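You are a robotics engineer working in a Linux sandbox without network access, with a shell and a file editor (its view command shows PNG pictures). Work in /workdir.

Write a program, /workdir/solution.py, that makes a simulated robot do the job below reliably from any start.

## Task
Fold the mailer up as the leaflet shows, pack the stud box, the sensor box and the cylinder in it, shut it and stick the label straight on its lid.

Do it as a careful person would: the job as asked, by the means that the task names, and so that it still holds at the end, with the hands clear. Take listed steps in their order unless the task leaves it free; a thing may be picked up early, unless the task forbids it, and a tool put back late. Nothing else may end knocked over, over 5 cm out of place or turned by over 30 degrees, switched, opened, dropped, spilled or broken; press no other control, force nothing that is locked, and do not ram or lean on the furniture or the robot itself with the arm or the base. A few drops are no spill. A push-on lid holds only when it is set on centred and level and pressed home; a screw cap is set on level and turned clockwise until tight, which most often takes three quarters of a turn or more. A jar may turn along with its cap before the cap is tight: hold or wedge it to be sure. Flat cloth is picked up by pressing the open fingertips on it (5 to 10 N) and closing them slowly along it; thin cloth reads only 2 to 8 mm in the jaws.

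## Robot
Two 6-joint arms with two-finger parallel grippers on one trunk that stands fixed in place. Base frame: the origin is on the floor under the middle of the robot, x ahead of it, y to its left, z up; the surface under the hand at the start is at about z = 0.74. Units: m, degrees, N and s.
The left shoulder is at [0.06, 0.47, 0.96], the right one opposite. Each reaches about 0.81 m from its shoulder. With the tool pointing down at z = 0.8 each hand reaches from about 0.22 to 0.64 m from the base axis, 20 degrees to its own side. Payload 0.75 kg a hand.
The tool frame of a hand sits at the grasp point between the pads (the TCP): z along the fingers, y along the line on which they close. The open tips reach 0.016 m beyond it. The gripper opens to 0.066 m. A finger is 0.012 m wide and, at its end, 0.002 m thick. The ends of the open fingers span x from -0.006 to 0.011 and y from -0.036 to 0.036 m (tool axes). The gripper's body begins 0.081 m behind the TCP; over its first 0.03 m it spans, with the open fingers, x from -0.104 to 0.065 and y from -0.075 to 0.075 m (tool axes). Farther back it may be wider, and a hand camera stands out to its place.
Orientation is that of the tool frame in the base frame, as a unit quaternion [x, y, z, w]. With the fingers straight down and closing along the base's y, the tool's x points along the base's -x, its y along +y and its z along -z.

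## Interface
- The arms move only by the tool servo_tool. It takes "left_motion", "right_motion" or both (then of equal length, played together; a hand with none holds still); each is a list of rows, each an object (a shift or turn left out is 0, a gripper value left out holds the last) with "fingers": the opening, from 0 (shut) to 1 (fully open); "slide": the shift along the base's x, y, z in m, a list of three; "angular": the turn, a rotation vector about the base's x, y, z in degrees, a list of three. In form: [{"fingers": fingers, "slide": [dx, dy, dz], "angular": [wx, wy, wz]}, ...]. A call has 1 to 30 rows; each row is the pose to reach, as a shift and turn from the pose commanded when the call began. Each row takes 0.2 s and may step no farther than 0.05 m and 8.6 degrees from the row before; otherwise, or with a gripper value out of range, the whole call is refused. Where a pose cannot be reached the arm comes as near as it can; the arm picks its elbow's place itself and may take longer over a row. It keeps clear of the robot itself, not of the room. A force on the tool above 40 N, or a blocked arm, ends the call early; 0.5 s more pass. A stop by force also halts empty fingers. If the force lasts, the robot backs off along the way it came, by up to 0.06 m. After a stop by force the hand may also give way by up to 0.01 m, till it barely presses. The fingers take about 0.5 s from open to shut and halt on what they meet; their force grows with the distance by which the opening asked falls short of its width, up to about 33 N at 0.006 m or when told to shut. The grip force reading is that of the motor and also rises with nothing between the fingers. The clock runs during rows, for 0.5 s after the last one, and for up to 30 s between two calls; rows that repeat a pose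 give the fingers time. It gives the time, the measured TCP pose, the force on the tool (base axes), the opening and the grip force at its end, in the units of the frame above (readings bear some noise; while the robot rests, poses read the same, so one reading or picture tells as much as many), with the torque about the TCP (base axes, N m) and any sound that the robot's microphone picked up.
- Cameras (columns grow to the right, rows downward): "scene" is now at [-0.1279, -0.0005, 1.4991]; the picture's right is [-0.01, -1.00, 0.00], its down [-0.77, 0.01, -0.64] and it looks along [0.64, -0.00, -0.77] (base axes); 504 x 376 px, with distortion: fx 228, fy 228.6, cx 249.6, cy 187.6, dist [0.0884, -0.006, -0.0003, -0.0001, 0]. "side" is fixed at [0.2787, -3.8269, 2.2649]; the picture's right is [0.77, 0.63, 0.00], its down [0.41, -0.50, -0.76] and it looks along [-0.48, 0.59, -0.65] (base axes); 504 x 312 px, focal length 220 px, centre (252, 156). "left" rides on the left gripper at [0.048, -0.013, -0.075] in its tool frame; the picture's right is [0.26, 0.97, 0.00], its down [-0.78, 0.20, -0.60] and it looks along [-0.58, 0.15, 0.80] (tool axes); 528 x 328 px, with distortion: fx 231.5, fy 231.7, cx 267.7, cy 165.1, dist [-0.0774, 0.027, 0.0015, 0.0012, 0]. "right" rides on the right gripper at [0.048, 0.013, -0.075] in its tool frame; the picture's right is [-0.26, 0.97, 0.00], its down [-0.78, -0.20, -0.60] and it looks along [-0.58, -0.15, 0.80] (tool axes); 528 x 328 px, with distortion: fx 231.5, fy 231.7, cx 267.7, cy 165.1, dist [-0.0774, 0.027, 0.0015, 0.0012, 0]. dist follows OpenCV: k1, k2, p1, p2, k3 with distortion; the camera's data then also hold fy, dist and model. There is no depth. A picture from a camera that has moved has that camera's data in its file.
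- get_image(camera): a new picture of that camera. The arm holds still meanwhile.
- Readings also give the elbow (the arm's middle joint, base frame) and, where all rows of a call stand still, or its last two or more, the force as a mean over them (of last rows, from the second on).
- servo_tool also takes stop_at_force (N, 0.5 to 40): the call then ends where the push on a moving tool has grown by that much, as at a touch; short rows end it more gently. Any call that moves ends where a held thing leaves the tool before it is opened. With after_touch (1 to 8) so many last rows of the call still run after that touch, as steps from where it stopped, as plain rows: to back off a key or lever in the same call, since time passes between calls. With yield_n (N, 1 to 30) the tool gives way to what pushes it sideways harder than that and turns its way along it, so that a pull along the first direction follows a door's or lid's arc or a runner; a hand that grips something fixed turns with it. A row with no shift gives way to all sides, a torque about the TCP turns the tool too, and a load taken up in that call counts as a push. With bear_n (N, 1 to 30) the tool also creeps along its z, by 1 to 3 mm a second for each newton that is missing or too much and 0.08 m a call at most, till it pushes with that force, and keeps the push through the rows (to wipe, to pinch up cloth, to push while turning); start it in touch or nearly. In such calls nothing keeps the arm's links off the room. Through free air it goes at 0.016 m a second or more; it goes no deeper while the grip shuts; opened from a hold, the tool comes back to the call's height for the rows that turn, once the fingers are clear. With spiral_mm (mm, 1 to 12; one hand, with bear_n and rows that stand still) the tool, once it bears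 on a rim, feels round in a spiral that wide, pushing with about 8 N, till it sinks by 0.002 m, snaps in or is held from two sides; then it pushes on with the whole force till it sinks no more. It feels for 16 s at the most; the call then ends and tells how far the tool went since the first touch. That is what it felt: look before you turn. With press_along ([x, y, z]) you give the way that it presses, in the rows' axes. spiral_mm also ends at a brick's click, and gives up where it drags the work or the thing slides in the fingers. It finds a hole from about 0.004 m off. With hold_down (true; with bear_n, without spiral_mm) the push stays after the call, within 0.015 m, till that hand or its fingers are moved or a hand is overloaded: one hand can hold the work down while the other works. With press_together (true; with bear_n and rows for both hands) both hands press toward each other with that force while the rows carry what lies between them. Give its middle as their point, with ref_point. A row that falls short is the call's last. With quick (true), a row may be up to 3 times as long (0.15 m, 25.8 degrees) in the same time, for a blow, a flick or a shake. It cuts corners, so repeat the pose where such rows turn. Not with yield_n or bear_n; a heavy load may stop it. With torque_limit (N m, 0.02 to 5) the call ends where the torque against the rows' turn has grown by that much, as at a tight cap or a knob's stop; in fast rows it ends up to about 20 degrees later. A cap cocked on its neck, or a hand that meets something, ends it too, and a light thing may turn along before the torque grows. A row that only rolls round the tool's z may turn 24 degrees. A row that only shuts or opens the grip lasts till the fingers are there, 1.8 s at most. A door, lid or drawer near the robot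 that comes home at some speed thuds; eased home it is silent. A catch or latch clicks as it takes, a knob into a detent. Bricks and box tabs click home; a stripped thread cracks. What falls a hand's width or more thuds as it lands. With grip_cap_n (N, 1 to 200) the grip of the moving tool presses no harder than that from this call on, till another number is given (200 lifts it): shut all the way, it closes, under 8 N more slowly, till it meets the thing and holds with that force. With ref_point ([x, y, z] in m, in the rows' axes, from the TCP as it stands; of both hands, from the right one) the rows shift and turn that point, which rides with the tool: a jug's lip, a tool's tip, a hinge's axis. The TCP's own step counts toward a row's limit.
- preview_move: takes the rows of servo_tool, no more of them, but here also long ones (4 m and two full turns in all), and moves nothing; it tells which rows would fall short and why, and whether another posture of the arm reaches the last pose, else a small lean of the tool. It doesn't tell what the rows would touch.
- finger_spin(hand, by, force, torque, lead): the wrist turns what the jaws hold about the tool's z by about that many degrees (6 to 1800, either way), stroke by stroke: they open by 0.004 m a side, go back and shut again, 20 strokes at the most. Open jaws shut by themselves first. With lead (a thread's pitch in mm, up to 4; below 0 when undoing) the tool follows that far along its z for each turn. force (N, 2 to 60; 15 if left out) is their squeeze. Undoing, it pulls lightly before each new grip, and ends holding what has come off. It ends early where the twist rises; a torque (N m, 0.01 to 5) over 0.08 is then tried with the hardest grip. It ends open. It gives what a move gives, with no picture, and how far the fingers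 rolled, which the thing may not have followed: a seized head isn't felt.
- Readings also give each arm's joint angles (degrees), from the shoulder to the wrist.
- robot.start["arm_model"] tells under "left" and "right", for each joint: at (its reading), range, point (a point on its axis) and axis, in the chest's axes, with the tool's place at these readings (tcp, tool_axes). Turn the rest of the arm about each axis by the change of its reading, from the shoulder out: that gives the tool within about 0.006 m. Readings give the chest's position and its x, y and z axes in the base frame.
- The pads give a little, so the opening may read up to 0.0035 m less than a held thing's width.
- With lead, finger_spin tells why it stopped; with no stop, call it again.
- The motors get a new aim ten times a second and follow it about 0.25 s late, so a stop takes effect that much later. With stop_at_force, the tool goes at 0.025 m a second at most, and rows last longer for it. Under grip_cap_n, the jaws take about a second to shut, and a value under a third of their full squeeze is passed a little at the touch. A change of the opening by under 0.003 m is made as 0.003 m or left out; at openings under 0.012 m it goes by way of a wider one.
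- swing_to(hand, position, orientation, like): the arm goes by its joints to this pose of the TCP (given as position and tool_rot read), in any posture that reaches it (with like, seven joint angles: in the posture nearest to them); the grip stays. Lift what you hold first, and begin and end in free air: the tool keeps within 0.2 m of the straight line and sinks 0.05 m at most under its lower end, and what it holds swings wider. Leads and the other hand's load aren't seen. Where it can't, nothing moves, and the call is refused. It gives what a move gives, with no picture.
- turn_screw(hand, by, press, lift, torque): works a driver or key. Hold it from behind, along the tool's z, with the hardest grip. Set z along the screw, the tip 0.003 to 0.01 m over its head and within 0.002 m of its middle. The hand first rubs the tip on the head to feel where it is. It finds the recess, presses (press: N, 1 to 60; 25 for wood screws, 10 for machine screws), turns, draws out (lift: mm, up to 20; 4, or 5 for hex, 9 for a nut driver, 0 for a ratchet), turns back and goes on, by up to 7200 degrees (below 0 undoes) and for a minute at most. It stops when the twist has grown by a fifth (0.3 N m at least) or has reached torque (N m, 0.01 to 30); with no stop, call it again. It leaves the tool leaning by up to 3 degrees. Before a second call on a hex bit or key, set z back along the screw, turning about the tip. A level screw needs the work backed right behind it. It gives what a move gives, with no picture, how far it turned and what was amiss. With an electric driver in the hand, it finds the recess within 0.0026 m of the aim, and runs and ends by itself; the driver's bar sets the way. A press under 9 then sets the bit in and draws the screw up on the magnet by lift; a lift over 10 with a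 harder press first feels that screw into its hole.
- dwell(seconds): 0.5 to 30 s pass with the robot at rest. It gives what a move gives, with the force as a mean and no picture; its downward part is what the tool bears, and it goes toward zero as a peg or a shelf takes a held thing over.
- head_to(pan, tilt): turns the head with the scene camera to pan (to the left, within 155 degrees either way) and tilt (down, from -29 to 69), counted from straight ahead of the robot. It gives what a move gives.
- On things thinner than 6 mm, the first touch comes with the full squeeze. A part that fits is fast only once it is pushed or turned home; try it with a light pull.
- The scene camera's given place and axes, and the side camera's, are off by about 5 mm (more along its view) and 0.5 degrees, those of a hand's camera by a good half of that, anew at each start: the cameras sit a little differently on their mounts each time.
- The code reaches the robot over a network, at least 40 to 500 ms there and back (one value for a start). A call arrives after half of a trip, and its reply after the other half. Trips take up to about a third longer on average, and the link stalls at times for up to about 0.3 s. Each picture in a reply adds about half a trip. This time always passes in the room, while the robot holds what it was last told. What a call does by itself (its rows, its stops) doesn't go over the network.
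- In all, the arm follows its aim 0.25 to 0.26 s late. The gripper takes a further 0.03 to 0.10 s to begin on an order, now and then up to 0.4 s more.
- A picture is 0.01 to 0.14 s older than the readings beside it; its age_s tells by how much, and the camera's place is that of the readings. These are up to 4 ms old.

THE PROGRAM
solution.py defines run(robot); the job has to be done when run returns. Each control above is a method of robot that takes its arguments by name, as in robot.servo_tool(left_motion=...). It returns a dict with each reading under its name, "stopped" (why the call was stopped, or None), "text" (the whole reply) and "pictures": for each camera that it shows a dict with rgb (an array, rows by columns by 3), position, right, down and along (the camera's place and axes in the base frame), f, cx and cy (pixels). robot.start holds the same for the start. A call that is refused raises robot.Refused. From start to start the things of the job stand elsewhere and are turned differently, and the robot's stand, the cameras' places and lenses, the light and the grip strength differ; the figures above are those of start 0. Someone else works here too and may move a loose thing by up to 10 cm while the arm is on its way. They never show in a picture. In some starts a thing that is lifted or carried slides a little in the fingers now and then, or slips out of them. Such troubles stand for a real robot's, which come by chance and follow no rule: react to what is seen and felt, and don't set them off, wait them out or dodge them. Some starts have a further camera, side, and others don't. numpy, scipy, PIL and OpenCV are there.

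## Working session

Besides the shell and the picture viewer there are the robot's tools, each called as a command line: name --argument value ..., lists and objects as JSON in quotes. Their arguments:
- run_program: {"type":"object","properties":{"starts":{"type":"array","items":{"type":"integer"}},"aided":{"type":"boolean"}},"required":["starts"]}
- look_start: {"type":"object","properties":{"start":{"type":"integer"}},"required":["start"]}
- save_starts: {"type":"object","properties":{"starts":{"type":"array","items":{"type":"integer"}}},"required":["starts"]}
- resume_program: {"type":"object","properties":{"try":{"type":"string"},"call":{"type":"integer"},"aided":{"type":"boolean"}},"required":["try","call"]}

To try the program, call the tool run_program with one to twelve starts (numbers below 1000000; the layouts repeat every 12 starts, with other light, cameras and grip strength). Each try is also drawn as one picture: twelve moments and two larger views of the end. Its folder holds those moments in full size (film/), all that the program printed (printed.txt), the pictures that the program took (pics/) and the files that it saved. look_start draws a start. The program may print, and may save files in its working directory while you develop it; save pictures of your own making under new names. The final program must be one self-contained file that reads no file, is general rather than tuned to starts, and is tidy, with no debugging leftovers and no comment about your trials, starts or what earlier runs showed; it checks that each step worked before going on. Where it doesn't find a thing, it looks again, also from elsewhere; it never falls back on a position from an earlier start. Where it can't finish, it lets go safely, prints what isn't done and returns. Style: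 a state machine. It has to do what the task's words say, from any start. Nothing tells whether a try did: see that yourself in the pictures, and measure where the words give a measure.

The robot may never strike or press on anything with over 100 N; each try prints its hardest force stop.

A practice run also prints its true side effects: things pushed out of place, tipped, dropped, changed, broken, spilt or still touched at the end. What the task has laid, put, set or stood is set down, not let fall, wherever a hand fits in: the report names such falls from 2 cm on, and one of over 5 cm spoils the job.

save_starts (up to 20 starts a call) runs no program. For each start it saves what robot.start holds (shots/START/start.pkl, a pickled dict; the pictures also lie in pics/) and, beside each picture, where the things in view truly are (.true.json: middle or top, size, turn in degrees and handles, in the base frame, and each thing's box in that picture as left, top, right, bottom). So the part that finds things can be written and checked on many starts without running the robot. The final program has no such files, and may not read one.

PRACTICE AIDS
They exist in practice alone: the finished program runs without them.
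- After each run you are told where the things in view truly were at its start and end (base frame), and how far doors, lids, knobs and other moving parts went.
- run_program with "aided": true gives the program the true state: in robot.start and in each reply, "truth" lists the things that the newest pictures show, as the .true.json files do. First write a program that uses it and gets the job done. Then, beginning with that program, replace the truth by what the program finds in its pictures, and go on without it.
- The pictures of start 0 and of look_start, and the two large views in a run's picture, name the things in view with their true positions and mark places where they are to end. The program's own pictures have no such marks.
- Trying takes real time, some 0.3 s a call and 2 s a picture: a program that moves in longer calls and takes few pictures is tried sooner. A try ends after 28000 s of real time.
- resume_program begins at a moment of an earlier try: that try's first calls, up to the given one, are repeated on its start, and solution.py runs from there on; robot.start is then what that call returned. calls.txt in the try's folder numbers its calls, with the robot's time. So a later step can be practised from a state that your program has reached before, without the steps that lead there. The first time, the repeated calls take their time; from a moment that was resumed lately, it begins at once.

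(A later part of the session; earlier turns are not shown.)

```bash
cd /workdir; grep -v "fall short\|every row" runs/102_start163/log.txt | sed -n '/=== take label/,$p' | head -50 | cut -c1-200; echo ------; grep -v "fall short\|every row" runs/102_start167/log.txt | sed -n '/=== take label/,$p' | head -60 | cut -c1-200; grep "^[0-9 ]*\[.*fall short" runs/102_start167/log.txt | head -3 | cut -c1-300
```

```text
=== take label call 43 t=106
44 rest.travel_to m(-65,-20,1,a-18,t0)  | l(-114,351,241)e(1,1,1)f(0,-1,0)w66
45 rest.travel_to m(-65,-20,1,a-18,t0)  | r(-116,-509,238)e(-1,1,-2)f(3,1,0)w66
  label 46 ['scene'] (0.3343, -0.3149, -17.4) true(3,3,-0,a0.4,t0) 75
51 travel.travel_to !r:deck -18 !r:right base -36 m(-65,-20,1,a-18,t0)  | r(-106,-458,88)e(0,-1,-4)f(3,-2,3)w26
  label 52 ['right'] (0.3312, -0.3200, -18.5) true(4,9,-1,a1.5,t0) 76
   [53] right hand out of reach, approached as far as the arm can: row 1 (row 1: the arm would meet the robot's body; short by 0.004 m and 0.0 degrees)
53 step.take_label !r:deck -20 !r:right base -39 m(-65,-20,1,a-18,t0)  | l(-114,351,241)e(1,1,1)f(-0,-1,0)w66 r(-105,-455,87)e(-0,0,-0)f(2,-2,3)w26
TROUBLE @53 take label: a move was cut short (out of reach)
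step:2473 take_label:2353 go:1148 play:1138 played:2616 play:326 send:364
TROUBLE take label: a move was cut short (out of reach)
step:2473 take_label:2353 go:1148 play:1138 played:2616 play:326 send:364
54 attempt.relax m(-65,-20,1,a-18,t0)  | l(-114,351,241)e(0,0,0)f(1,-0,-3)w66
55 attempt.grip m(-65,-20,1,a-18,t0)  | l(-114,351,242)e(0,0,1)f(0,1,-2)w66
56 attempt.back_off m(-65,-20,1,a-18,t0)  | l(-116,351,311)e(-2,1,-1)f(1,-0,-2)w66
   [57] right hand out of reach, approached as far as the arm can: row 1 (row 1: the arm would meet the robot's body; short by 0.006 m and 1.0 degrees)
57 attempt.relax !r:deck -19 !r:right base -38 m(-65,-20,1,a-18,t0)  | l(-116,351,311)e(-1,0,-0)f(1,0,-3)w66 r(-106,-454,87)e(0,-0,-0)f(-0,-2,1)w26
58 attempt.grip !r:deck -19 !r:right base -38 m(-65,-20,1,a-18,t0)  | r(-107,-453,86)e(-1,1,-1)f(1,-1,2)w51
   [59] right hand out of reach, approached as far as the arm can: row 3 (row 3: the arm would meet the robot's body; short by 0.024 m and 0.0 degrees)
59 attempt.back_off !r:deck -37 !r:right base -36 m(-65,-20,1,a-18,t0)  | l(-116,351,312)e(-1,0,1)f(1,0,-2)w66 r(-130,-489,104)e(0,0,-0)f(-1,2,-4)w51
60 travel.travel_to m(-65,-20,1,a-18,t0)  | l(1,226,148)e(1,1,-2)f(-0,0,1)w66
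61 travel.travel_to !r:deck -23 !r:right base -26 m(-65,-20,1,a-18,t0)  | r(3,-229,154)e(3,-4,4)f(-3,-4,-0)w66
64 SEE (0.3203, 0.0591, -18.3)  ; m(-0,1,1,a0,t0)  | 
=== take label call 64 t=142
65 rest.travel_to m(-0,1,1,a0,t0)  | l(-164,336,238)e(0,-0,-2)f(4,0,0)w66
66 rest.travel_to m(-0,1,1,a0,t0)  | r(110,-483,244)e(4,-2,4)f(3,2,1)w66
  label 67 ['scene'] (0.3343, -0.3150, -17.4) true(3,3,-0,a0.4,t0) 75
=== move box call 67 t=155
68 travel.travel_to m(-0,1,1,a0,t0)  | l(-7,18,118)e(-1,-1,3)f(-3,3,1)w50
69 slide_box.dab m(-0,1,1,a0,t0)  | l(-2,-2,82)e(-2,-2,2)f(-4,2,2)w50
73 slide_box.dab m(-0,1,1,a0,t0)  | l(-0,0,67)e(-0,0,-1)f(-0,1,2)w50
74 dab.press m(-0,1,1,a0,t0)  | l(-2,2,63)e(-2,2,-5)f(0,-1,2)w50
75 slide_box.drag m(-0,1,1,a0,t0)  | l(58,49,63)e(3,8,-5)f(-6,1,2)w50
76 let_go.relax m(-0,1,1,a0,t0)  | l(61,50,63)e(2,1,0)f(-4,2,1)w50
77 drag.let_go m(-0,1,1,a0,t0)  | l(61,49,113)e(2,0,-0)f(0,-0,-3)w50
78 travel.travel_to m(-55,-39,1,a0,t0)  | l(-69,214,149)e(2,-0,-1)f(5,1,-1)w66
81 SEE (0.3202, 0.0579, -18.3) li:0 ; m(-1,2,1,a0,t0)  | 
=== take label call 81 t=184
82 rest.travel_to m(-1,2,1,a0,t0)  | l(-164,338,240)e(0,-0,0)f(4,0,0)w66
83 rest.travel_to m(-1,2,1,a0,t0)  | r(107,-484,243)e(2,-5,3)f(1,1,-0)w66
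  label 84 ['scene'] (0.3343, -0.3150, -17.4) true(3,3,-0,a0.4,t0) 75
=== move box call 84 t=191
85 travel.travel_to m(-1,2,1,a0,t0)  | l(-4,18,117)e(2,-1,1)f(-3,2,0)w50
86 slide_box.dab m(-1,2,1,a0,t0)  | l(2,-1,82)e(2,-1,2)f(-4,3,2)w50
90 slide_box.dab m(-1,2,1,a0,t0)  | l(0,-1,70)e(0,-1,2)f(-0,-0,2)w50
91 dab.press m(-1,2,1,a0,t0)  | l(-1,0,65)e(-1,0,-3)f(0,1,2)w50
92 slide_box.drag m(-1,2,1,a0,t0)  | l(57,49,65)e(3,8,-3)f(-5,1,1)w50
93 let_go.relax m(-1,2,1,a0,t0)  | l(58,51,64)e(1,1,-0)f(-0,0,0)w50
94 drag.let_go m(-1,2,1,a0,t0)  | l(58,51,116)e(1,2,1)f(0,0,-3)w50
95 travel.travel_to m(-55,-39,1,a0,t0)  | l(-69,217,150)e(1,3,0)f(5,-1,-2)w66
------
=== take label call 50 t=121
51 rest.travel_to m(-77,-35,1,a2,t0)  | l(-112,349,244)e(3,-1,4)f(0,-0,-1)w66
52 rest.travel_to m(-77,-35,1,a2,t0)  | r(-116,-510,237)e(-1,-0,-3)f(3,1,0)w66
  label 53 ['scene'] (0.2901, -0.3362, -30.9) true(-3,3,-0,a-0.1,t0) 75
71 travel.travel_to !r:right base -18 m(-77,-35,1,a2,t0)  | r(-149,-456,107)e(-1,-1,-4)f(2,-0,3)w26
  label 72 ['right'] (0.2865, -0.3337, -30.8) true(1,2,0,a-0.2,t0) 75
73 step.take_label !r:deck -7 !r:right base -18 m(-77,-35,1,a2,t0)  | r(-150,-447,98)e(-1,0,-3)f(1,-0,3)w26
74 settle.settle !r:deck -7 !r:right base -18 m(-77,-35,1,a2,t0)  | r(-149,-447,100)e(-0,0,-1)f(4,1,-2)w26
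75 step.take_label !r:deck -6 !r:right base -20 m(-77,-35,1,a2,t0)  | r(-142,-432,78)e(-1,-1,0)f(-2,-1,2)w26
76 take_label.grip !r:right base -20 m(-77,-35,1,a2,t0)  | r(-142,-432,78)e(-1,-1,0)f(-5,-2,7)w7
77 take_label.grip !r:right base -20 m(-77,-35,1,a2,t0)  | r(-142,-432,78)e(-1,-1,0)f(-7,-3,7)w7
78 step.take_label !r:right base -20 m(-77,-35,1,a2,t0)  | r(-142,-432,78)e(-1,-0,0)f(-6,-3,8)w7
TROUBLE @78 take label: the fingers have met the feeder
step:2473 take_label:2362
TROUBLE take label: the fingers have met the feeder
step:2473 take_label:2362
79 attempt.relax m(-77,-35,1,a2,t0)  | l(-111,349,244)e(1,-1,0)f(0,1,-2)w66
80 attempt.grip m(-77,-35,1,a2,t0)  | l(-111,349,244)e(1,-1,0)f(0,-0,-2)w66
81 attempt.back_off m(-77,-35,1,a2,t0)  | l(-113,350,314)e(0,0,-0)f(0,-0,-2)w66
82 attempt.relax !r:right base -21 m(-77,-35,1,a2,t0)  | r(-142,-431,80)e(0,0,2)f(4,6,-1)w6
83 attempt.grip !r:right base -21 m(-77,-35,1,a2,t0)  | r(-142,-431,80)e(0,0,2)f(2,0,-1)w31
84 attempt.back_off !r:deck -9 !r:right base -23 m(-77,-35,1,a2,t0)  | r(-160,-470,135)e(0,-2,0)f(0,1,-4)w31
85 travel.travel_to m(-77,-35,1,a2,t0)  | l(0,226,146)e(0,1,-4)f(1,-0,2)w66
86 travel.travel_to m(-77,-35,1,a2,t0)  | r(-1,-225,149)e(-0,-0,-1)f(-4,-4,-1)w66
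89 SEE (0.3075, 0.0443, 1.8)  ; m(0,0,1,a0,t0)  | 
=== take label call 89 t=171
90 rest.travel_to m(0,0,1,a0,t0)  | l(-25,387,240)e(-0,1,-0)f(2,-1,2)w66
91 rest.travel_to m(0,0,1,a0,t0)  | r(-52,-474,242)e(1,-1,2)f(4,1,0)w66
  label 92 ['scene'] (0.2877, -0.3366, -30.1) true(-2,3,-0,a-0.9,t0) 75
103 travel.travel_to !r:right base -19 m(0,0,1,a0,t0)  | r(-87,-420,111)e(-1,-1,-0)f(1,0,2)w26
  label 104 ['right'] (0.2848, -0.3344, -30.1) true(2,2,0,a-0.9,t0) 75
105 step.take_label !r:deck -8 !r:right base -19 m(0,0,1,a0,t0)  | r(-86,-411,102)e(0,-1,1)f(0,-1,3)w26
106 step.take_label !r:deck -7 !r:right base -21 m(0,0,1,a0,t0)  | r(-80,-394,77)e(-2,0,-0)f(-2,-1,2)w26
107 take_label.grip !r:right base -21 m(0,0,1,a0,t0)  | r(-81,-394,77)e(-3,1,-1)f(-6,-2,8)w8
108 take_label.grip !r:right base -21 m(0,0,1,a0,t0)  | r(-81,-393,77)e(-3,1,-1)f(-7,-1,7)w8
109 step.take_label !r:right base -21 m(0,0,1,a0,t0)  | r(-81,-393,77)e(-3,1,-1)f(-5,-1,7)w8
TROUBLE @109 take label: the fingers have met the feeder
step:2473 take_label:2362
TROUBLE take label: the fingers have met the feeder
step:2473 take_label:2362
110 attempt.relax m(0,0,1,a0,t0)  | l(-28,389,239)e(-1,1,-1)f(2,-0,-1)w66
111 attempt.grip m(0,0,1,a0,t0)  | l(-29,389,239)e(-1,1,-1)f(1,0,1)w66
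112 attempt.back_off m(0,0,1,a0,t0)  | l(-27,389,307)e(-0,1,-2)f(1,1,-2)w66
113 attempt.relax !r:right base -23 m(0,0,1,a0,t0)  | r(-81,-393,77)e(-0,0,0)f(2,-2,3)w8
114 attempt.grip !r:right base -23 m(0,0,1,a0,t0)  | r(-81,-393,77)e(0,0,1)f(1,-1,-0)w33
115 attempt.back_off !r:deck -9 !r:right base -23 m(0,0,1,a0,t0)  | r(-101,-430,133)e(-2,0,-0)f(0,1,-4)w33
116 travel.travel_to m(0,0,1,a0,t0)  | l(8,225,147)e(1,0,-3)f(0,-0,2)w66
117 travel.travel_to m(0,0,1,a0,t0)  | r(-7,-226,152)e(0,-1,2)f(-4,-3,-1)w66
120 SEE (0.3079, 0.0448, 1.8)  ; m(-0,-0,1,a0,t0)  | 
=== take label call 120 t=225
121 rest.travel_to m(-0,-0,1,a0,t0)  | l(-27,386,238)e(-1,-0,-2)f(2,-1,0)w66
122 rest.travel_to m(-0,-0,1,a0,t0)  | r(-54,-474,242)e(-1,-0,2)f(4,1,1)w66
  label 123 ['scene'] (0.2868, -0.3388, -30.9) true(-2,4,-0,a-0.1,t1) 75
134 travel.travel_to !r:right base -22 m(-0,-0,1,a0,t0)  | r(-89,-421,110)e(-0,-0,-1)f(1,1,3)w26
  label 135 ['right'] (0.2832, -0.3360, -30.8) true(2,3,-0,a-0.2,t1) 75
136 step.take_label !r:deck -10 !r:right base -22 m(-0,-0,1,a0,t0)  | r(-91,-412,100)e(-2,-1,-1)f(0,-2,2)w26
137 settle.settle !r:deck -10 !r:right base -22 m(-0,-0,1,a0,t0)  | r(-88,-411,101)e(1,1,-0)f(-2,1,-1)w26
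138 step.take_label !r:deck -9 !r:right base -24 m(-0,-0,1,a0,t0)  | r(-81,-397,78)e(-1,-1,-0)f(-2,-1,1)w26
139 take_label.grip !r:right base -24 m(-0,-0,1,a0,t0)  | r(-80,-396,78)e(1,-1,-0)f(0,-0,0)w0
140 take_label.grip !r:right base -24 m(-0,-0,1,a0,t0)  | r(-80,-396,78)e(1,-1,-0)f(0,-1,1)w0
```

```bash
cd /workdir && ls && ls src old dev | head -150 && wc -l src/*.py old/final_v1.py solution.py
```

```text
build.sh
dev
mont.py
old
pics
runs
shots
solution.py
src
start0
dev:
a0.py
a1.py
a2.py
c1.py
c10.py
c2.py
c20.py
c21.py
c3.py
c30.py
c31.py
c32.py
c33.py
c34.py
c35.py
c4.py
c5.py
c6.py
c7.py
c8.py
c9.py
cals.pkl
check.py
clear.py
dry.py
ds.py
e1.py
e10.py
e11.py
e12.py
e13.py
e14.py
e15.py
e16.py
e17.py
e18.py
e19.py
e2.py
e20.py
e21.py
e22.py
e23.py
e24.py
e25.py
e26.py
e27.py
e28.py
e3.py
e30.py
e31.py
e32.py
e33.py
e34.py
e4.py
e40.py
e5.py
e6.py
e7.py
e8.py
e9.py
flat.py
harness.py
kin.py
lg.sh
lib.py
locks.sh
r.sh
show.py
show2.py
st1.py
sub.py
t1.py
t2.py
top.py
v1.py
v10.py
v11.py
v12.py
v13.py
v14.py
v15.py
v16.py
v2.py
v3.py
v30.py
v31.py
v32.py
v33.py
v34.py
v35.py
v36.py
v37.py
v38.py
v39.py
v4.py
v40.py
v41.py
v42.py
v43.py
v44.py
v45.py
v5.py
v6.py
v7.py
v8.py
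v9.py
vis.py

old:
60_fold_lean50.py
final_v1.py
harness_ctx4.py
src_ctx11
src_ctx12
src_ctx13
src_ctx14
src_ctx15
src_ctx16
src_ctx4
src_ctx6
src_ctx9

src:
10_base.py
20_arm.py
25_box.py
27_bench.py
30_view.py
33_shape.py
37_cal.py
40_survey.py
45_eyes.py
50_hand.py
60_fold.py
65_pack.py
70_shut.py
75_label.py
90_job.py
99_run.py
   100 src/10_base.py
   286 src/20_arm.py
    48 src/25_box.py
   119 src/27_bench.py
   119 src/30_view.py
   176 src/33_shape.py
    81 src/37_cal.py
    15 src/40_survey.py
   147 src/45_eyes.py
   134 src/50_hand.py
   262 src/60_fold.py
   119 src/65_pack.py
   106 src/70_shut.py
    77 src/75_label.py
   691 src/90_job.py
     6 src/99_run.py
  2465 old/final_v1.py
  2655 solution.py
  7606 total
```

```bash
cd /workdir && cat src/*.py > /tmp/cur.py && diff old/final_v1.py /tmp/cur.py
```

```text
1583,1585c1583,1587
<     q = hand.arm.reach(*hand.at(Thing(spot)).pose([x, 0, GRIP_HEIGHT], axes))
<     return (q is not None and abs(q[5] - hand.arm.goal[5]) < 2 and distance_to_items(hand.bench, name, spot) > 35
<             and gaps(*hand.arm.spheres(q, 66 * MM), hand.bench.blocks([name, 'bench', *PANELS])).min() > 8 * MM)
---
>     p, R = hand.at(Thing(spot)).pose([x, 0, GRIP_HEIGHT], axes)
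>     postures = [hand.arm.reach(p - back * R[:, 2], R) for back in (0, 85 * MM)]
>     return (all(q is not None and abs(q[5] - hand.arm.goal[5]) < 2 for q in postures)
>             and distance_to_items(hand.bench, name, spot) > 35
>             and gaps(*hand.arm.spheres(postures, 66 * MM), hand.bench.blocks([name, 'bench', *PANELS])).min() > 8 * MM)
1717a1720
> FLAT_PITCHES, STEEP_PITCHES = (22, 30, 38), (46, 54)     # of the fingers as they take it
1745c1748
< def choose_label_grasp(hands, bench):
---
> def choose_label_grasp(hands, bench, pitches):
1750c1753
<     for grasp in [LabelGrasp(*g) for g in itertools.product(SIDES, range(40, 116, 5), (22, 30, 38), (1, -1))]:
---
>     for grasp in [LabelGrasp(*g) for g in itertools.product(SIDES, range(40, 116, 5), pitches, (1, -1))]:
1779a1783,1791
> def nudge_feeder(hand):
>     """Pushes the feeder's rear end a little toward the middle of the bench, which turns its label away from the robot's deck."""
>     axes = attitude(-90, 0, 20)
>     hand.travel([85, 82, 30], axes, 0)
>     hand.go(([85, 78, -25], axes))
>     hand.go(([85, 16, -25], axes), speed=25, stop_at_force=25)
>     hand.go(([85, 40, -25], axes), ([85, 55, 40], axes))
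> 
> 
2318a2331,2337
>     def move_feeder(self):
>         """Makes room at a feeder that stands close to the robot; only once, so that it stays near its place."""
>         if self.visits['move feeder'] > 1:
>             raise Trouble('the label is out of reach')
>         nudge_feeder(self.right.at(Thing(self.bench.feeder)))
>         return 'take label'
> 
2322c2341,2343
<         grasp, label = choose_label_grasp(self.hands, self.bench), self.bench.label
---
>         label = self.bench.label
>         grasp = (choose_label_grasp(self.hands, self.bench, FLAT_PITCHES)
>                  or choose_label_grasp(self.hands, self.bench, STEEP_PITCHES))
2324c2345
<             return 'move box'
---
>             return 'move feeder' if self.mailer.place.near(LABELLING, 15, 90) else 'move box'
```

```bash
cd /workdir && cp old/final_v1.py solution.py && cat src/75_label.py && cat build.sh && cat dev/e40.py
```

```text
# ---------------------------------------------------------------- the label

LID_TOP = 66.0                                # height of the shut lid in mm
LABEL_GOAL = (0, -20)                         # where the leaflet shows the label's middle on the shut mailer
LABEL_GRIP = np.array([-28, 37, 0.0])         # where the fingertips take it, on the part that overhangs the feeder
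FLAT_PITCHES, STEEP_PITCHES = (22, 30, 38), (46, 54)     # of the fingers as they take it
DABBING = attitude(-90, 0, 20)


class LabelGrasp:
    """A way to take the label from the hand's own side, with one finger over it and one under it."""

    def __init__(self, side, heading, pitch, flip):
        self.side, self.heading, self.pitch, self.flip = side, heading, pitch, flip
        self.point = LABEL_GRIP.copy()

    def step(self, height, pitch=None, back=0):
        """Point and tool axes in the label's frame."""
        along = rot('z', -self.heading) @ rot('y', self.pitch if pitch is None else pitch) @ [1, 0, 0]
        return self.point + [0, 0, height] - back * along, pointing(along, self.flip * np.cross(along, [0, 0, 1]))

    def taking(self):
        return [self.step(2, back=42), self.step(3), self.step(60)]

    def laying(self):
        return [self.step(height, pitch, back) for height, pitch, back in
                ((80, 10, 0), (45, 8, -4), (32, 8, -4), (22, 10, -2), (13, 14, 0), (5, 24, 0), (16, 24, 27), (55, 24, 75))]


def label_goal(mailer):
    return Place(*mailer.world([*LABEL_GOAL, 0])[:2], mailer.angle, mailer.rise + LID_TOP * MM)


def choose_label_grasp(hands, bench, pitches):
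    """The roomiest way to take the label that also lets it be laid on the lid, or None."""
    blocks = bench.blocks(without=['label', 'lid', 'flap'])
    robot = {name: blocks.pop(name) for name in ('deck', 'left base', 'right base')}
    goal, options = Thing(label_goal(bench.mailer.place)), []
    for grasp in [LabelGrasp(*g) for g in itertools.product(SIDES, range(40, 116, 5), pitches, (1, -1))]:
        hand = Hand(hands, bench, bench.label, grasp.side)
        poses = [hand.pose(*s) for s in grasp.taking()]
        poses += [(p - [5 * MM, 0, 0], R) for p, R in poses[::-1]] + [hand.at(goal).pose(*s) for s in grasp.laying()[::2]]
        postures = list(itertools.takewhile(lambda q: q is not None, (hand.arm.reach(*pose) for pose in poses)))
        if len(postures) == len(poses) and all(q[4] > np.radians(12) and max(abs(q[[3, 5]])) < np.radians(160) for q in postures):
            taking = gaps(*hand.arm.spheres(postures[:3], 24 * MM), blocks).min() / MM
            laying = gaps(*hand.arm.spheres(postures[6:], 0), blocks)[:, 10:].min() / MM
            if taking > 4 and laying > -2 and gaps(*hand.arm.spheres(postures[6:], 0), robot).min() > 18 * MM:
                options.append((min(taking, 9) + min(laying, 4) - abs(grasp.heading - 75) / 20 - grasp.pitch / 3
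                                - 3 * (grasp.side == 'left') + grasp.flip / 2, grasp, postures[:6]))
    options.sort(key=lambda option: -option[0])
    return next((grasp for _, grasp, postures in options if hands.allows(grasp.side, postures)), None)


def dab(hand, y):
    """Presses the label down with both fingertips, one near each long edge."""
    hand.go(([0, y, 14], DABBING))
    hand.settle()
    hand.go(([0, y, 2], DABBING), speed=30)
    hand.press([0, 0, -5])


def slide_box(hand, way):
    """Draws the shut box along the bench, with both fingertips on its lid."""
    hand.travel([0, 20, 50], DABBING, 50)
    dab(hand, 0)
    hand.drag(MIRROR[hand.side] @ way)


def nudge_feeder(hand):
    """Pushes the feeder's rear end a little toward the middle of the bench, which turns its label away from the robot's deck."""
    axes = attitude(-90, 0, 20)
    hand.travel([85, 82, 30], axes, 0)
    hand.go(([85, 78, -25], axes))
    hand.go(([85, 16, -25], axes), speed=25, stop_at_force=25)
    hand.go(([85, 40, -25], axes), ([85, 55, 40], axes))
#!/bin/bash
cd /workdir; cat src/*.py dev/harness.py "$1" > solution.py && python3 -c "import ast;ast.parse(open('solution.py').read())"
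def run(robot):
    job,state=make(robot)
    drive(job,state,stop='make room')
    f=job.bench.feeder
    pushes=1 if f.angle<-5 else 2 if f.y<-.31 or f.x>.31 else 3
    for i in range(pushes):
        hand=job.right.at(Thing(job.bench.feeder)); axes=attitude(-90,0,-20)
        hand.travel([85,-82,30],axes,0); hand.go(([85,-78,-25],axes)); hand.go(([85,-16,-25],axes),speed=25,stop_at_force=25); hand.go(([85,-40,-25],axes),([85,-55,40],axes))
        job.rest(); job.find_label(); print(job.bench.feeder)
    job.mailer.place=LABELLING
    drive(job,'take label',stop='lay label')
    g=job.grasp
    if g:
        print(job.bench.feeder,vars(g))
        aim=Thing(label_goal(job.mailer.place)); hand=Hand(job.hands,job.bench,aim,g.side); other=job.left if g.side=='right' else job.right
        above=g.laying()[0]; hand.travel(*above); hand.settle(); other.travel(*WATCH_BOX,66)
        print(aim.place,job.eyes.find_held_label([job.eyes.shoot(n) for n in ('scene',other.side)],aim.place,MIRROR[hand.side]@above[0]))
```

```bash
cd /workdir && sed -n 1,360p src/90_job.py
```

```text
# ---------------------------------------------------------------- the job

WATCH_FOLDING = ([0, 225, 150], attitude(-90, 0, 15))     # from where a hand's camera sees the mailer
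WATCH_BOX = ([20, 235, 150], attitude(-90, 0, 35))
WATCH_INSIDE = ([-10, 42, 170], attitude(-90))
PACKING = Place(0.355, 0.08, 0)               # where both hands reach the box best
LABELLING = Place(0.385, 0.08, 0)             # where there is most room round the shut box
LOCKED_SIDE = {'outer': 90, 'top': 83, 'inner': 97, 'front ear': 90, 'back ear': 90}
SPRUNG_LID = {'lid': 50, 'flap': 56, 'left wing': 92, 'right wing': 92}     # as it stands with its flap outside
FALL_BACK = {'back wall': 'square up', 'front wall': 'move up', 'left lock': 'left side', 'right lock': 'right side',
             'wings': 'flap', 'shut': 'flap', 'lay label': 'move box'}
MOST_VISITS, MOST_TROUBLES = 20, 5


class Job:
    """The state machine. Each state does one step, checks it, and gives the next state."""

    def __init__(self, robot):
        self.hands, self.bench = Hands(robot), Bench()
        self.eyes = Eyes(self.hands, self.bench)
        self.mailer, self.folds = self.bench.mailer, self.bench.folds
        self.left, self.right, self.both = (Hand(self.hands, self.bench, self.mailer, *sides)
                                            for sides in (['left'], ['right'], SIDES))
        self.clicks_before = {}               # for each side, the clicks that were heard before it was rolled
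        self.packed = {}                      # for each item in the box, its place in the box's frame
        self.held = self.grasp = None
        self.visits, self.troubles = collections.Counter(), collections.Counter()

    # ------------------------------------------------------------ looking

    def rest(self):
        for side in SIDES:
            self.both.travel_to(side, rest_pose(side), 66)

    def overview(self, side, *others):
        views = []
        for pose in overview_poses(side):
            self.both.travel_to(side, pose, 66)
            views += [self.eyes.shoot(name) for name in (side, *others)]
        return views

    def search(self, what, find, *sides):
        """Seeks a thing from the head, then from above with each hand in turn."""
        place = find([self.eyes.shoot('scene')])
        for side in sides:
            if not place:
                place = find(self.overview(side, 'scene'))
                self.both.travel_to(side, rest_pose(side))
        if not place:
            raise Trouble('the %s is not to be seen' % what)
        return place

    def find_label(self):
        def find(views):
            return self.eyes.find_label(views) or self.bench.feeder and self.eyes.find_label(views, self.bench.feeder, 28)

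        self.bench.feeder = self.bench.label.place = self.search('label', find, 'right', 'left')

    def find_items(self):
        """Looks over the bench, and into the box, for the items that are not packed."""
        items = {name: self.bench.items[name] for name in ('sensor box', 'stud box', 'cylinder') if name not in self.packed}
        for thing in items.values():
            thing.place = None
        for where in ('left', 'box', 'right') if self.is_locked('right') else SIDES:
            if where == 'box':
                self.left.travel(*WATCH_INSIDE, 66)
                area = [self.eyes.shoot('left')], self.mailer.place.shifted(0, 0, 0, CARD * MM), (32, 72)
            else:
                area = self.overview(where), Place(0.42, 0.26 * SIGN[where], 0), (216, 344)
            for name, thing in items.items():
                thing.place = thing.place or self.eyes.find_item(name, *area)
            if all(thing.place for thing in items.values()):
                return
            self.rest()
        raise Trouble('the %s is not to be seen' % next(name for name, thing in items.items() if not thing.place))

    def look(self, hand=None, **expected):
        """Looks at the mailer, from the side if a hand is given. `expected` names the folds that should have changed."""
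        expected = {name.replace('_', ' '): angle for name, angle in expected.items()}
        changed = {name: self.folds[name] for name in expected}
        self.folds.update(expected)
        if hand:
            square = Thing(Place(max(self.mailer.place.x, 0.3), self.mailer.place.y, 0))
            hand.at(square).travel(*(WATCH_BOX if self.is_locked('right') else WATCH_FOLDING), 66)
        self.eyes.see_mailer(changed)

    def is_locked(self, side):
        return side + ' outer' in self.bench.locked

    def stands(self, end):
        return self.folds['back'] > 60 and self.folds['lid'] < -25 if end == 'back' else self.folds['front'] > 72

    # ------------------------------------------------------------ moving and holding the mailer

    def station(self, x, y):
        """A place for the mailer, moved left if the flat blank would meet the feeder there."""
        corners = self.bench.feeder.world([[x, y, 0] for x in (-38, FEEDER[0][1]) for y in FEEDER[1]])
        return Place(x, max(y, corners[:, 1].max() + 0.195 + y), 0)

    def bring_to(self, goal):
        """Whether the mailer is at a place; if not, it is slid there, with a fingertip on each flat side wall."""
        start = self.mailer.place
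        way = np.array([goal.x - start.x, goal.y - start.y, 1.25 * (goal.angle - start.angle)])
        if np.all(np.abs(way) < [8 * MM, 16 * MM, 5.5]):
            return True
        places = [start.shifted(*way * f) for f in np.linspace(0, 1, 7)]

        def pose(side, place, height):
            point = place.world([0, SIGN[side] * 130, height])
            R = attitude(-90 * SIGN[side], np.clip((0.30 - point[0]) * 250, 0, 22), 20 * SIGN[side])
            return point - R @ TIP, R

        def move(legs, speed, loads=None):
            self.hands.play(self.hands.trace({s: [pose(s, *leg) for leg in legs] for s in SIDES}, speed)[0], loads=loads)

        for side in SIDES:
            self.both.travel_to(side, pose(side, start, 50), 0)
        move([(start, 12)], 0.1)
        self.both.settle()
        move([(start, CARD + 1)], 0.03)
        self.both.press([0, 1.5, -8])
        loads = {s: [self.hands[s].load + 3.5 * unit(pose(s, goal, 0)[0] - pose(s, start, 0)[0])] * 8 for s in SIDES}
        move([(place, CARD + 1) for place in places], 0.06, loads)
        self.both.let_go([0, 0, 50])
        self.mailer.place = goal
        self.look(self.both)
        return False

    def hold_box(self):
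        hold_side_wall(self.left)
        if self.left.opening() < 4:
            raise Trouble('the left wall could not be gripped')

    def put_box(self):
        """Draws the box by its held left wall to where it is packed, and lets go."""
        self.mailer.place = PACKING
        self.left.go(([0, 95, 37], astride()), speed=60)
        self.left.relax()
        self.left.grip(30)
        self.left.back_off(80)
        self.look(self.both, lid=self.folds['lid'])

    def centre_box(self):
        if not self.mailer.place.near(PACKING, 28, 9):
            self.hold_box()
            self.put_box()

    def hold_down(self, hand, x, y, height, axes, opening, load, **expected):
        """Comes down on the floor from a height and pins it."""
        before = self.mailer.place
        hand.travel([x, y, height], axes, opening)
        hand.pin(x, y, axes, opening, load)
        self.look(**expected)
        if not before.near(self.mailer.place, 12, 6):
            raise Trouble('the mailer has moved')

    def hold_floor(self, hand):
        """Pins the floor between the standing end walls; the near finger also backs the front wall."""
        self.hold_down(hand, -10, 33, 85, attitude(90, 0, 15), 54, (0, -4, -20), front=84)

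    # ------------------------------------------------------------ parts of the folding

    def lift(self, hand, stroke, height, **expected):
        """Repeats a lifting stroke till the folds that it bends add up to an angle."""
        for attempt in range(5):
            if sum(self.folds[name] for name in expected) > height:
                return
            if attempt < 4:
                stroke(hand)
                self.look(None if 'front' in expected else hand, **expected)
        raise Trouble('the %s fold could not be lifted' % list(expected)[-1])

    def fold_ears(self, hand):
        if self.folds[hand.side + ' outer'] > 12:
            return
        for end, pushed in (('back', (7, 13)), ('front', (-3, -2))):
            name = '%s %s ear' % (hand.side, end)
            for enough in (72, 66, 60):
                if self.folds[name] < enough:
                    fold_ear(hand, end, self.folds[end], self.folds[end] + np.array(pushed))
                    self.look(hand, **{name: 82, end: self.folds[end]})
            if self.folds[name] < 60:
                raise Trouble('the %s does not stay in' % name)

    def crease_side(self, hand, holder):
        outer, top, inner = (hand.side + ' ' + part for part in ('outer', 'top', 'inner'))
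        if self.folds[outer] > 25:
            return
        self.lift(hand, lift_inner_wall, 22, **{top: 18, inner: 14})
        holder.press([0, 0, -8])
        pinch_inner_wall(hand, self.folds[outer], self.folds[top] + self.folds[inner])
        if hand.opening() < 1:
            raise Trouble('the %s inner wall could not be gripped' % hand.side)
        crease_side_wall(hand)
        self.look(hand, **{outer: 45, top: 35, inner: 15})
        if self.folds[outer] <= 25:
            raise Trouble('the %s side does not stay up' % hand.side)

    def lock_side(self, hand, easer=None):
        """Rolls a side wall over the ears and works it down till both its tabs are heard to go home."""
        outer, top, inner = (hand.side + ' ' + part for part in ('outer', 'top', 'inner'))
        heard = self.clicks_before.setdefault(hand.side, self.hands.clicks)
        caught = self.folds[outer] > 80       # rolled over already, with the tabs resting on the floor
        if not caught:
            raise_side_wall(hand, self.folds[outer], self.folds[top] + self.folds[inner])
        if easer:
            ease_back_wall(easer)
        if caught:
            hand.travel([0, 95, 100], astride(), 30)
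            seat_side_wall(hand, 24)
            hold_side_wall(hand)
        else:
            roll_side_wall(hand)
            if hand.lag() > 22:
                leave_side_wall(hand)
                raise Trouble('the %s wall does not roll over' % hand.side)
            squeeze_side_wall(hand)
        firm_wipe = functools.partial(wipe_side_wall, squeeze=9)
        for stroke in (nip_side_wall, wipe_side_wall, nip_side_wall, firm_wipe, squeeze_side_wall, nip_side_wall, firm_wipe):
            if self.hands.clicks < heard + 2:
                stroke(hand)
        if easer and self.hands.clicks >= heard + 2:
            easer.grip(30)
        leave_side_wall(hand)
        if self.hands.clicks < heard + 2:
            self.folds.update({outer: 90, top: 65, inner: 114})
            self.look(hand, **{outer: 52, top: 35, inner: 65})
            raise Trouble('the %s wall did not lock' % hand.side)
        for part, angle in LOCKED_SIDE.items():
            self.folds[hand.side + ' ' + part] = angle
            self.bench.locked.add(hand.side + ' ' + part)
        seat_side_wall(hand)
        self.look(hand)

    # ------------------------------------------------------------ parts of the packing

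    def is_in_place(self, name, distance, turn):
        """Looks at an item from the hand that is over it. Whether it lies where it was believed to."""
        thing = self.bench.items[name]
        before, thing.place = thing.place, self.eyes.find_item(name, [self.eyes.shoot('left')], thing.place, (128, 128))
        return thing.place and thing.place.near(before, distance, turn)

    def gripped_size(self, name):
        """Shuts the fingers on an item. Gives its size as it stands between them, or None if it is not there."""
        self.left.grip(0, cap=15, rows=5)
        self.left.grip(0, cap=15)
        return next((size for size in stances(name) if abs(self.left.opening() + 1 - size[1]) < 5), None)

    def drag_item(self, name):
        """Draws an item into the open by its top, where the fingers cannot get at its sides."""
        thing = self.bench.items[name]
        top = Thing(Place(thing.place.x, thing.place.y, 0, (ITEMS[name][2] - CARD) * MM))
        hand = self.left.at(top)
        axes, way = choose_item_drag(hand, name)
        hand.travel(-65 * axes[:, 2], axes, 66)
        if self.is_in_place(name, 15, 20):
            hand.pin(*top.place.local(thing.place.origin)[:2], axes, 0, load=[0, 0, -5])
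            hand.drag(way)
            thing.place = thing.place.shifted(*way[:2] * MM, 0)

    def take_item(self, name):
        """Grips an item on the bench, following it if it has been moved. Gives the hand in the item's frame."""
        thing = self.bench.items[name]
        hand = self.left.at(thing)
        for _ in range(6):
            if not thing.place:
                self.find_items()
            grasp = choose_item_grasp(hand, name)
            if not grasp:
                self.drag_item(name)
                continue
            x, axes = grasp
            hand.travel([x, 0, 82], axes, 66)
            if not self.is_in_place(name, 15, 12):
                continue
            hand.go(([x, 0, 34], axes), opening=ITEMS[name][1] + 15)
            hand.settle()
            if self.is_in_place(name, 10, 8):
                hand.go(([x, 0, 24], axes), ([x, 0, GRIP_HEIGHT], axes), speed=50, stop_at_force=28)
                size = self.gripped_size(name)
                if size:
                    self.held, hand.arm.cargo = Held(name, size, thing.place, x, axes), cargo_spheres(name, x * axes[0, 0])
                    return hand
                hand.grip(66)
            self.left.shift([0, 0, 60])
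        raise Trouble('the %s could not be gripped' % name)

    def release_item(self, hand, gap):
        hand.grip(self.held.size[1] + gap)
        self.held, hand.arm.cargo = None, NO_CARGO
        hand.back_off(85)

    def set_down(self, spot):
        """Sets the held item on the bench, from close above that place."""
        name, _, _, x, axes = self.held
        hand = self.left.at(Thing(spot))
        hand.go(([x, 0, 34], axes), ([x, 0, 16], axes), carrying=True)
        hand.settle()
        hand.go(([x, 0, GRIP_HEIGHT + 0.5], axes), speed=40)
        self.release_item(hand, 15)
        self.bench.items[name].place = self.eyes.find_item(name, [self.eyes.shoot(hand.side)], spot, (128, 128))

    def room_for(self, name, place):
        """How far (mm) an item at a place is from where the mailer is folded."""
        return min(distance_to_blank(name, place, self.station(x, 0.06)) for x in (0.315, 0.405))

    def set_aside(self, hand):
        """Sets the item that has just been gripped on the nearest handy spot at the side of the bench."""
        name, _, place, x, axes = self.held
        for spot in spots_near(place):
            if (self.room_for(name, spot) > 55 and distance_to_blank(name, spot, self.mailer.place) > 25
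                    and is_free(hand, name, spot, x, axes)):
                hand.go(([x, 0, 34], axes), carrying=True)
                return self.set_down(spot)
        raise Trouble('there is no room for the %s' % name)

    def is_inside(self, place, across=85):
        return bool(np.all(np.abs(self.mailer.place.local(place.origin)[:2]) < [50, across]))

    # ------------------------------------------------------------ states

    def survey(self):
        """Finds the things, and calibrates the arms and cameras on the flat blank."""
        self.rest()
        self.find_label()
        place = self.mailer.place = self.search('mailer', self.eyes.find_blank, 'left')
        views = []
        for side in SIDES:
            for pose in survey_poses(side, place):
                self.both.travel_to(side, pose)
                views.append(self.eyes.shoot(side))
            self.both.travel_to(side, rest_pose(side))
        if not place.near(self.search('mailer', self.eyes.find_blank, 'left'), 4, 1.5):
            return 'survey'
        self.eyes.calibrate(views + [self.eyes.shoot('scene')])
        self.find_label()
        return 'make room'

    def make_room(self):
        """Sets aside the items that lie where the mailer is to be folded."""
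        items = self.bench.items
        if not all(thing.place for thing in items.values()):
            self.find_items()
        crowding = [name for name, thing in items.items() if self.room_for(name, thing.place) < 42]
        if not crowding:
            self.look(self.both)
            return 'square up'
        name = max(crowding, key=lambda n: [grasp[0] for grasp in item_grasps(self.left.at(items[n]), n)])
        self.set_aside(self.take_item(name))
        return 'make room'

    def square_up(self):
        if self.stands('back'):
            return 'move up'
        return 'back wall' if self.bring_to(self.station(0.315, 0.06)) else 'square up'

    def back_wall(self):
        self.hold_down(self.right, -15, -50, 50, attitude(-90, -12, 22), 0, (4, -1, -20))
```

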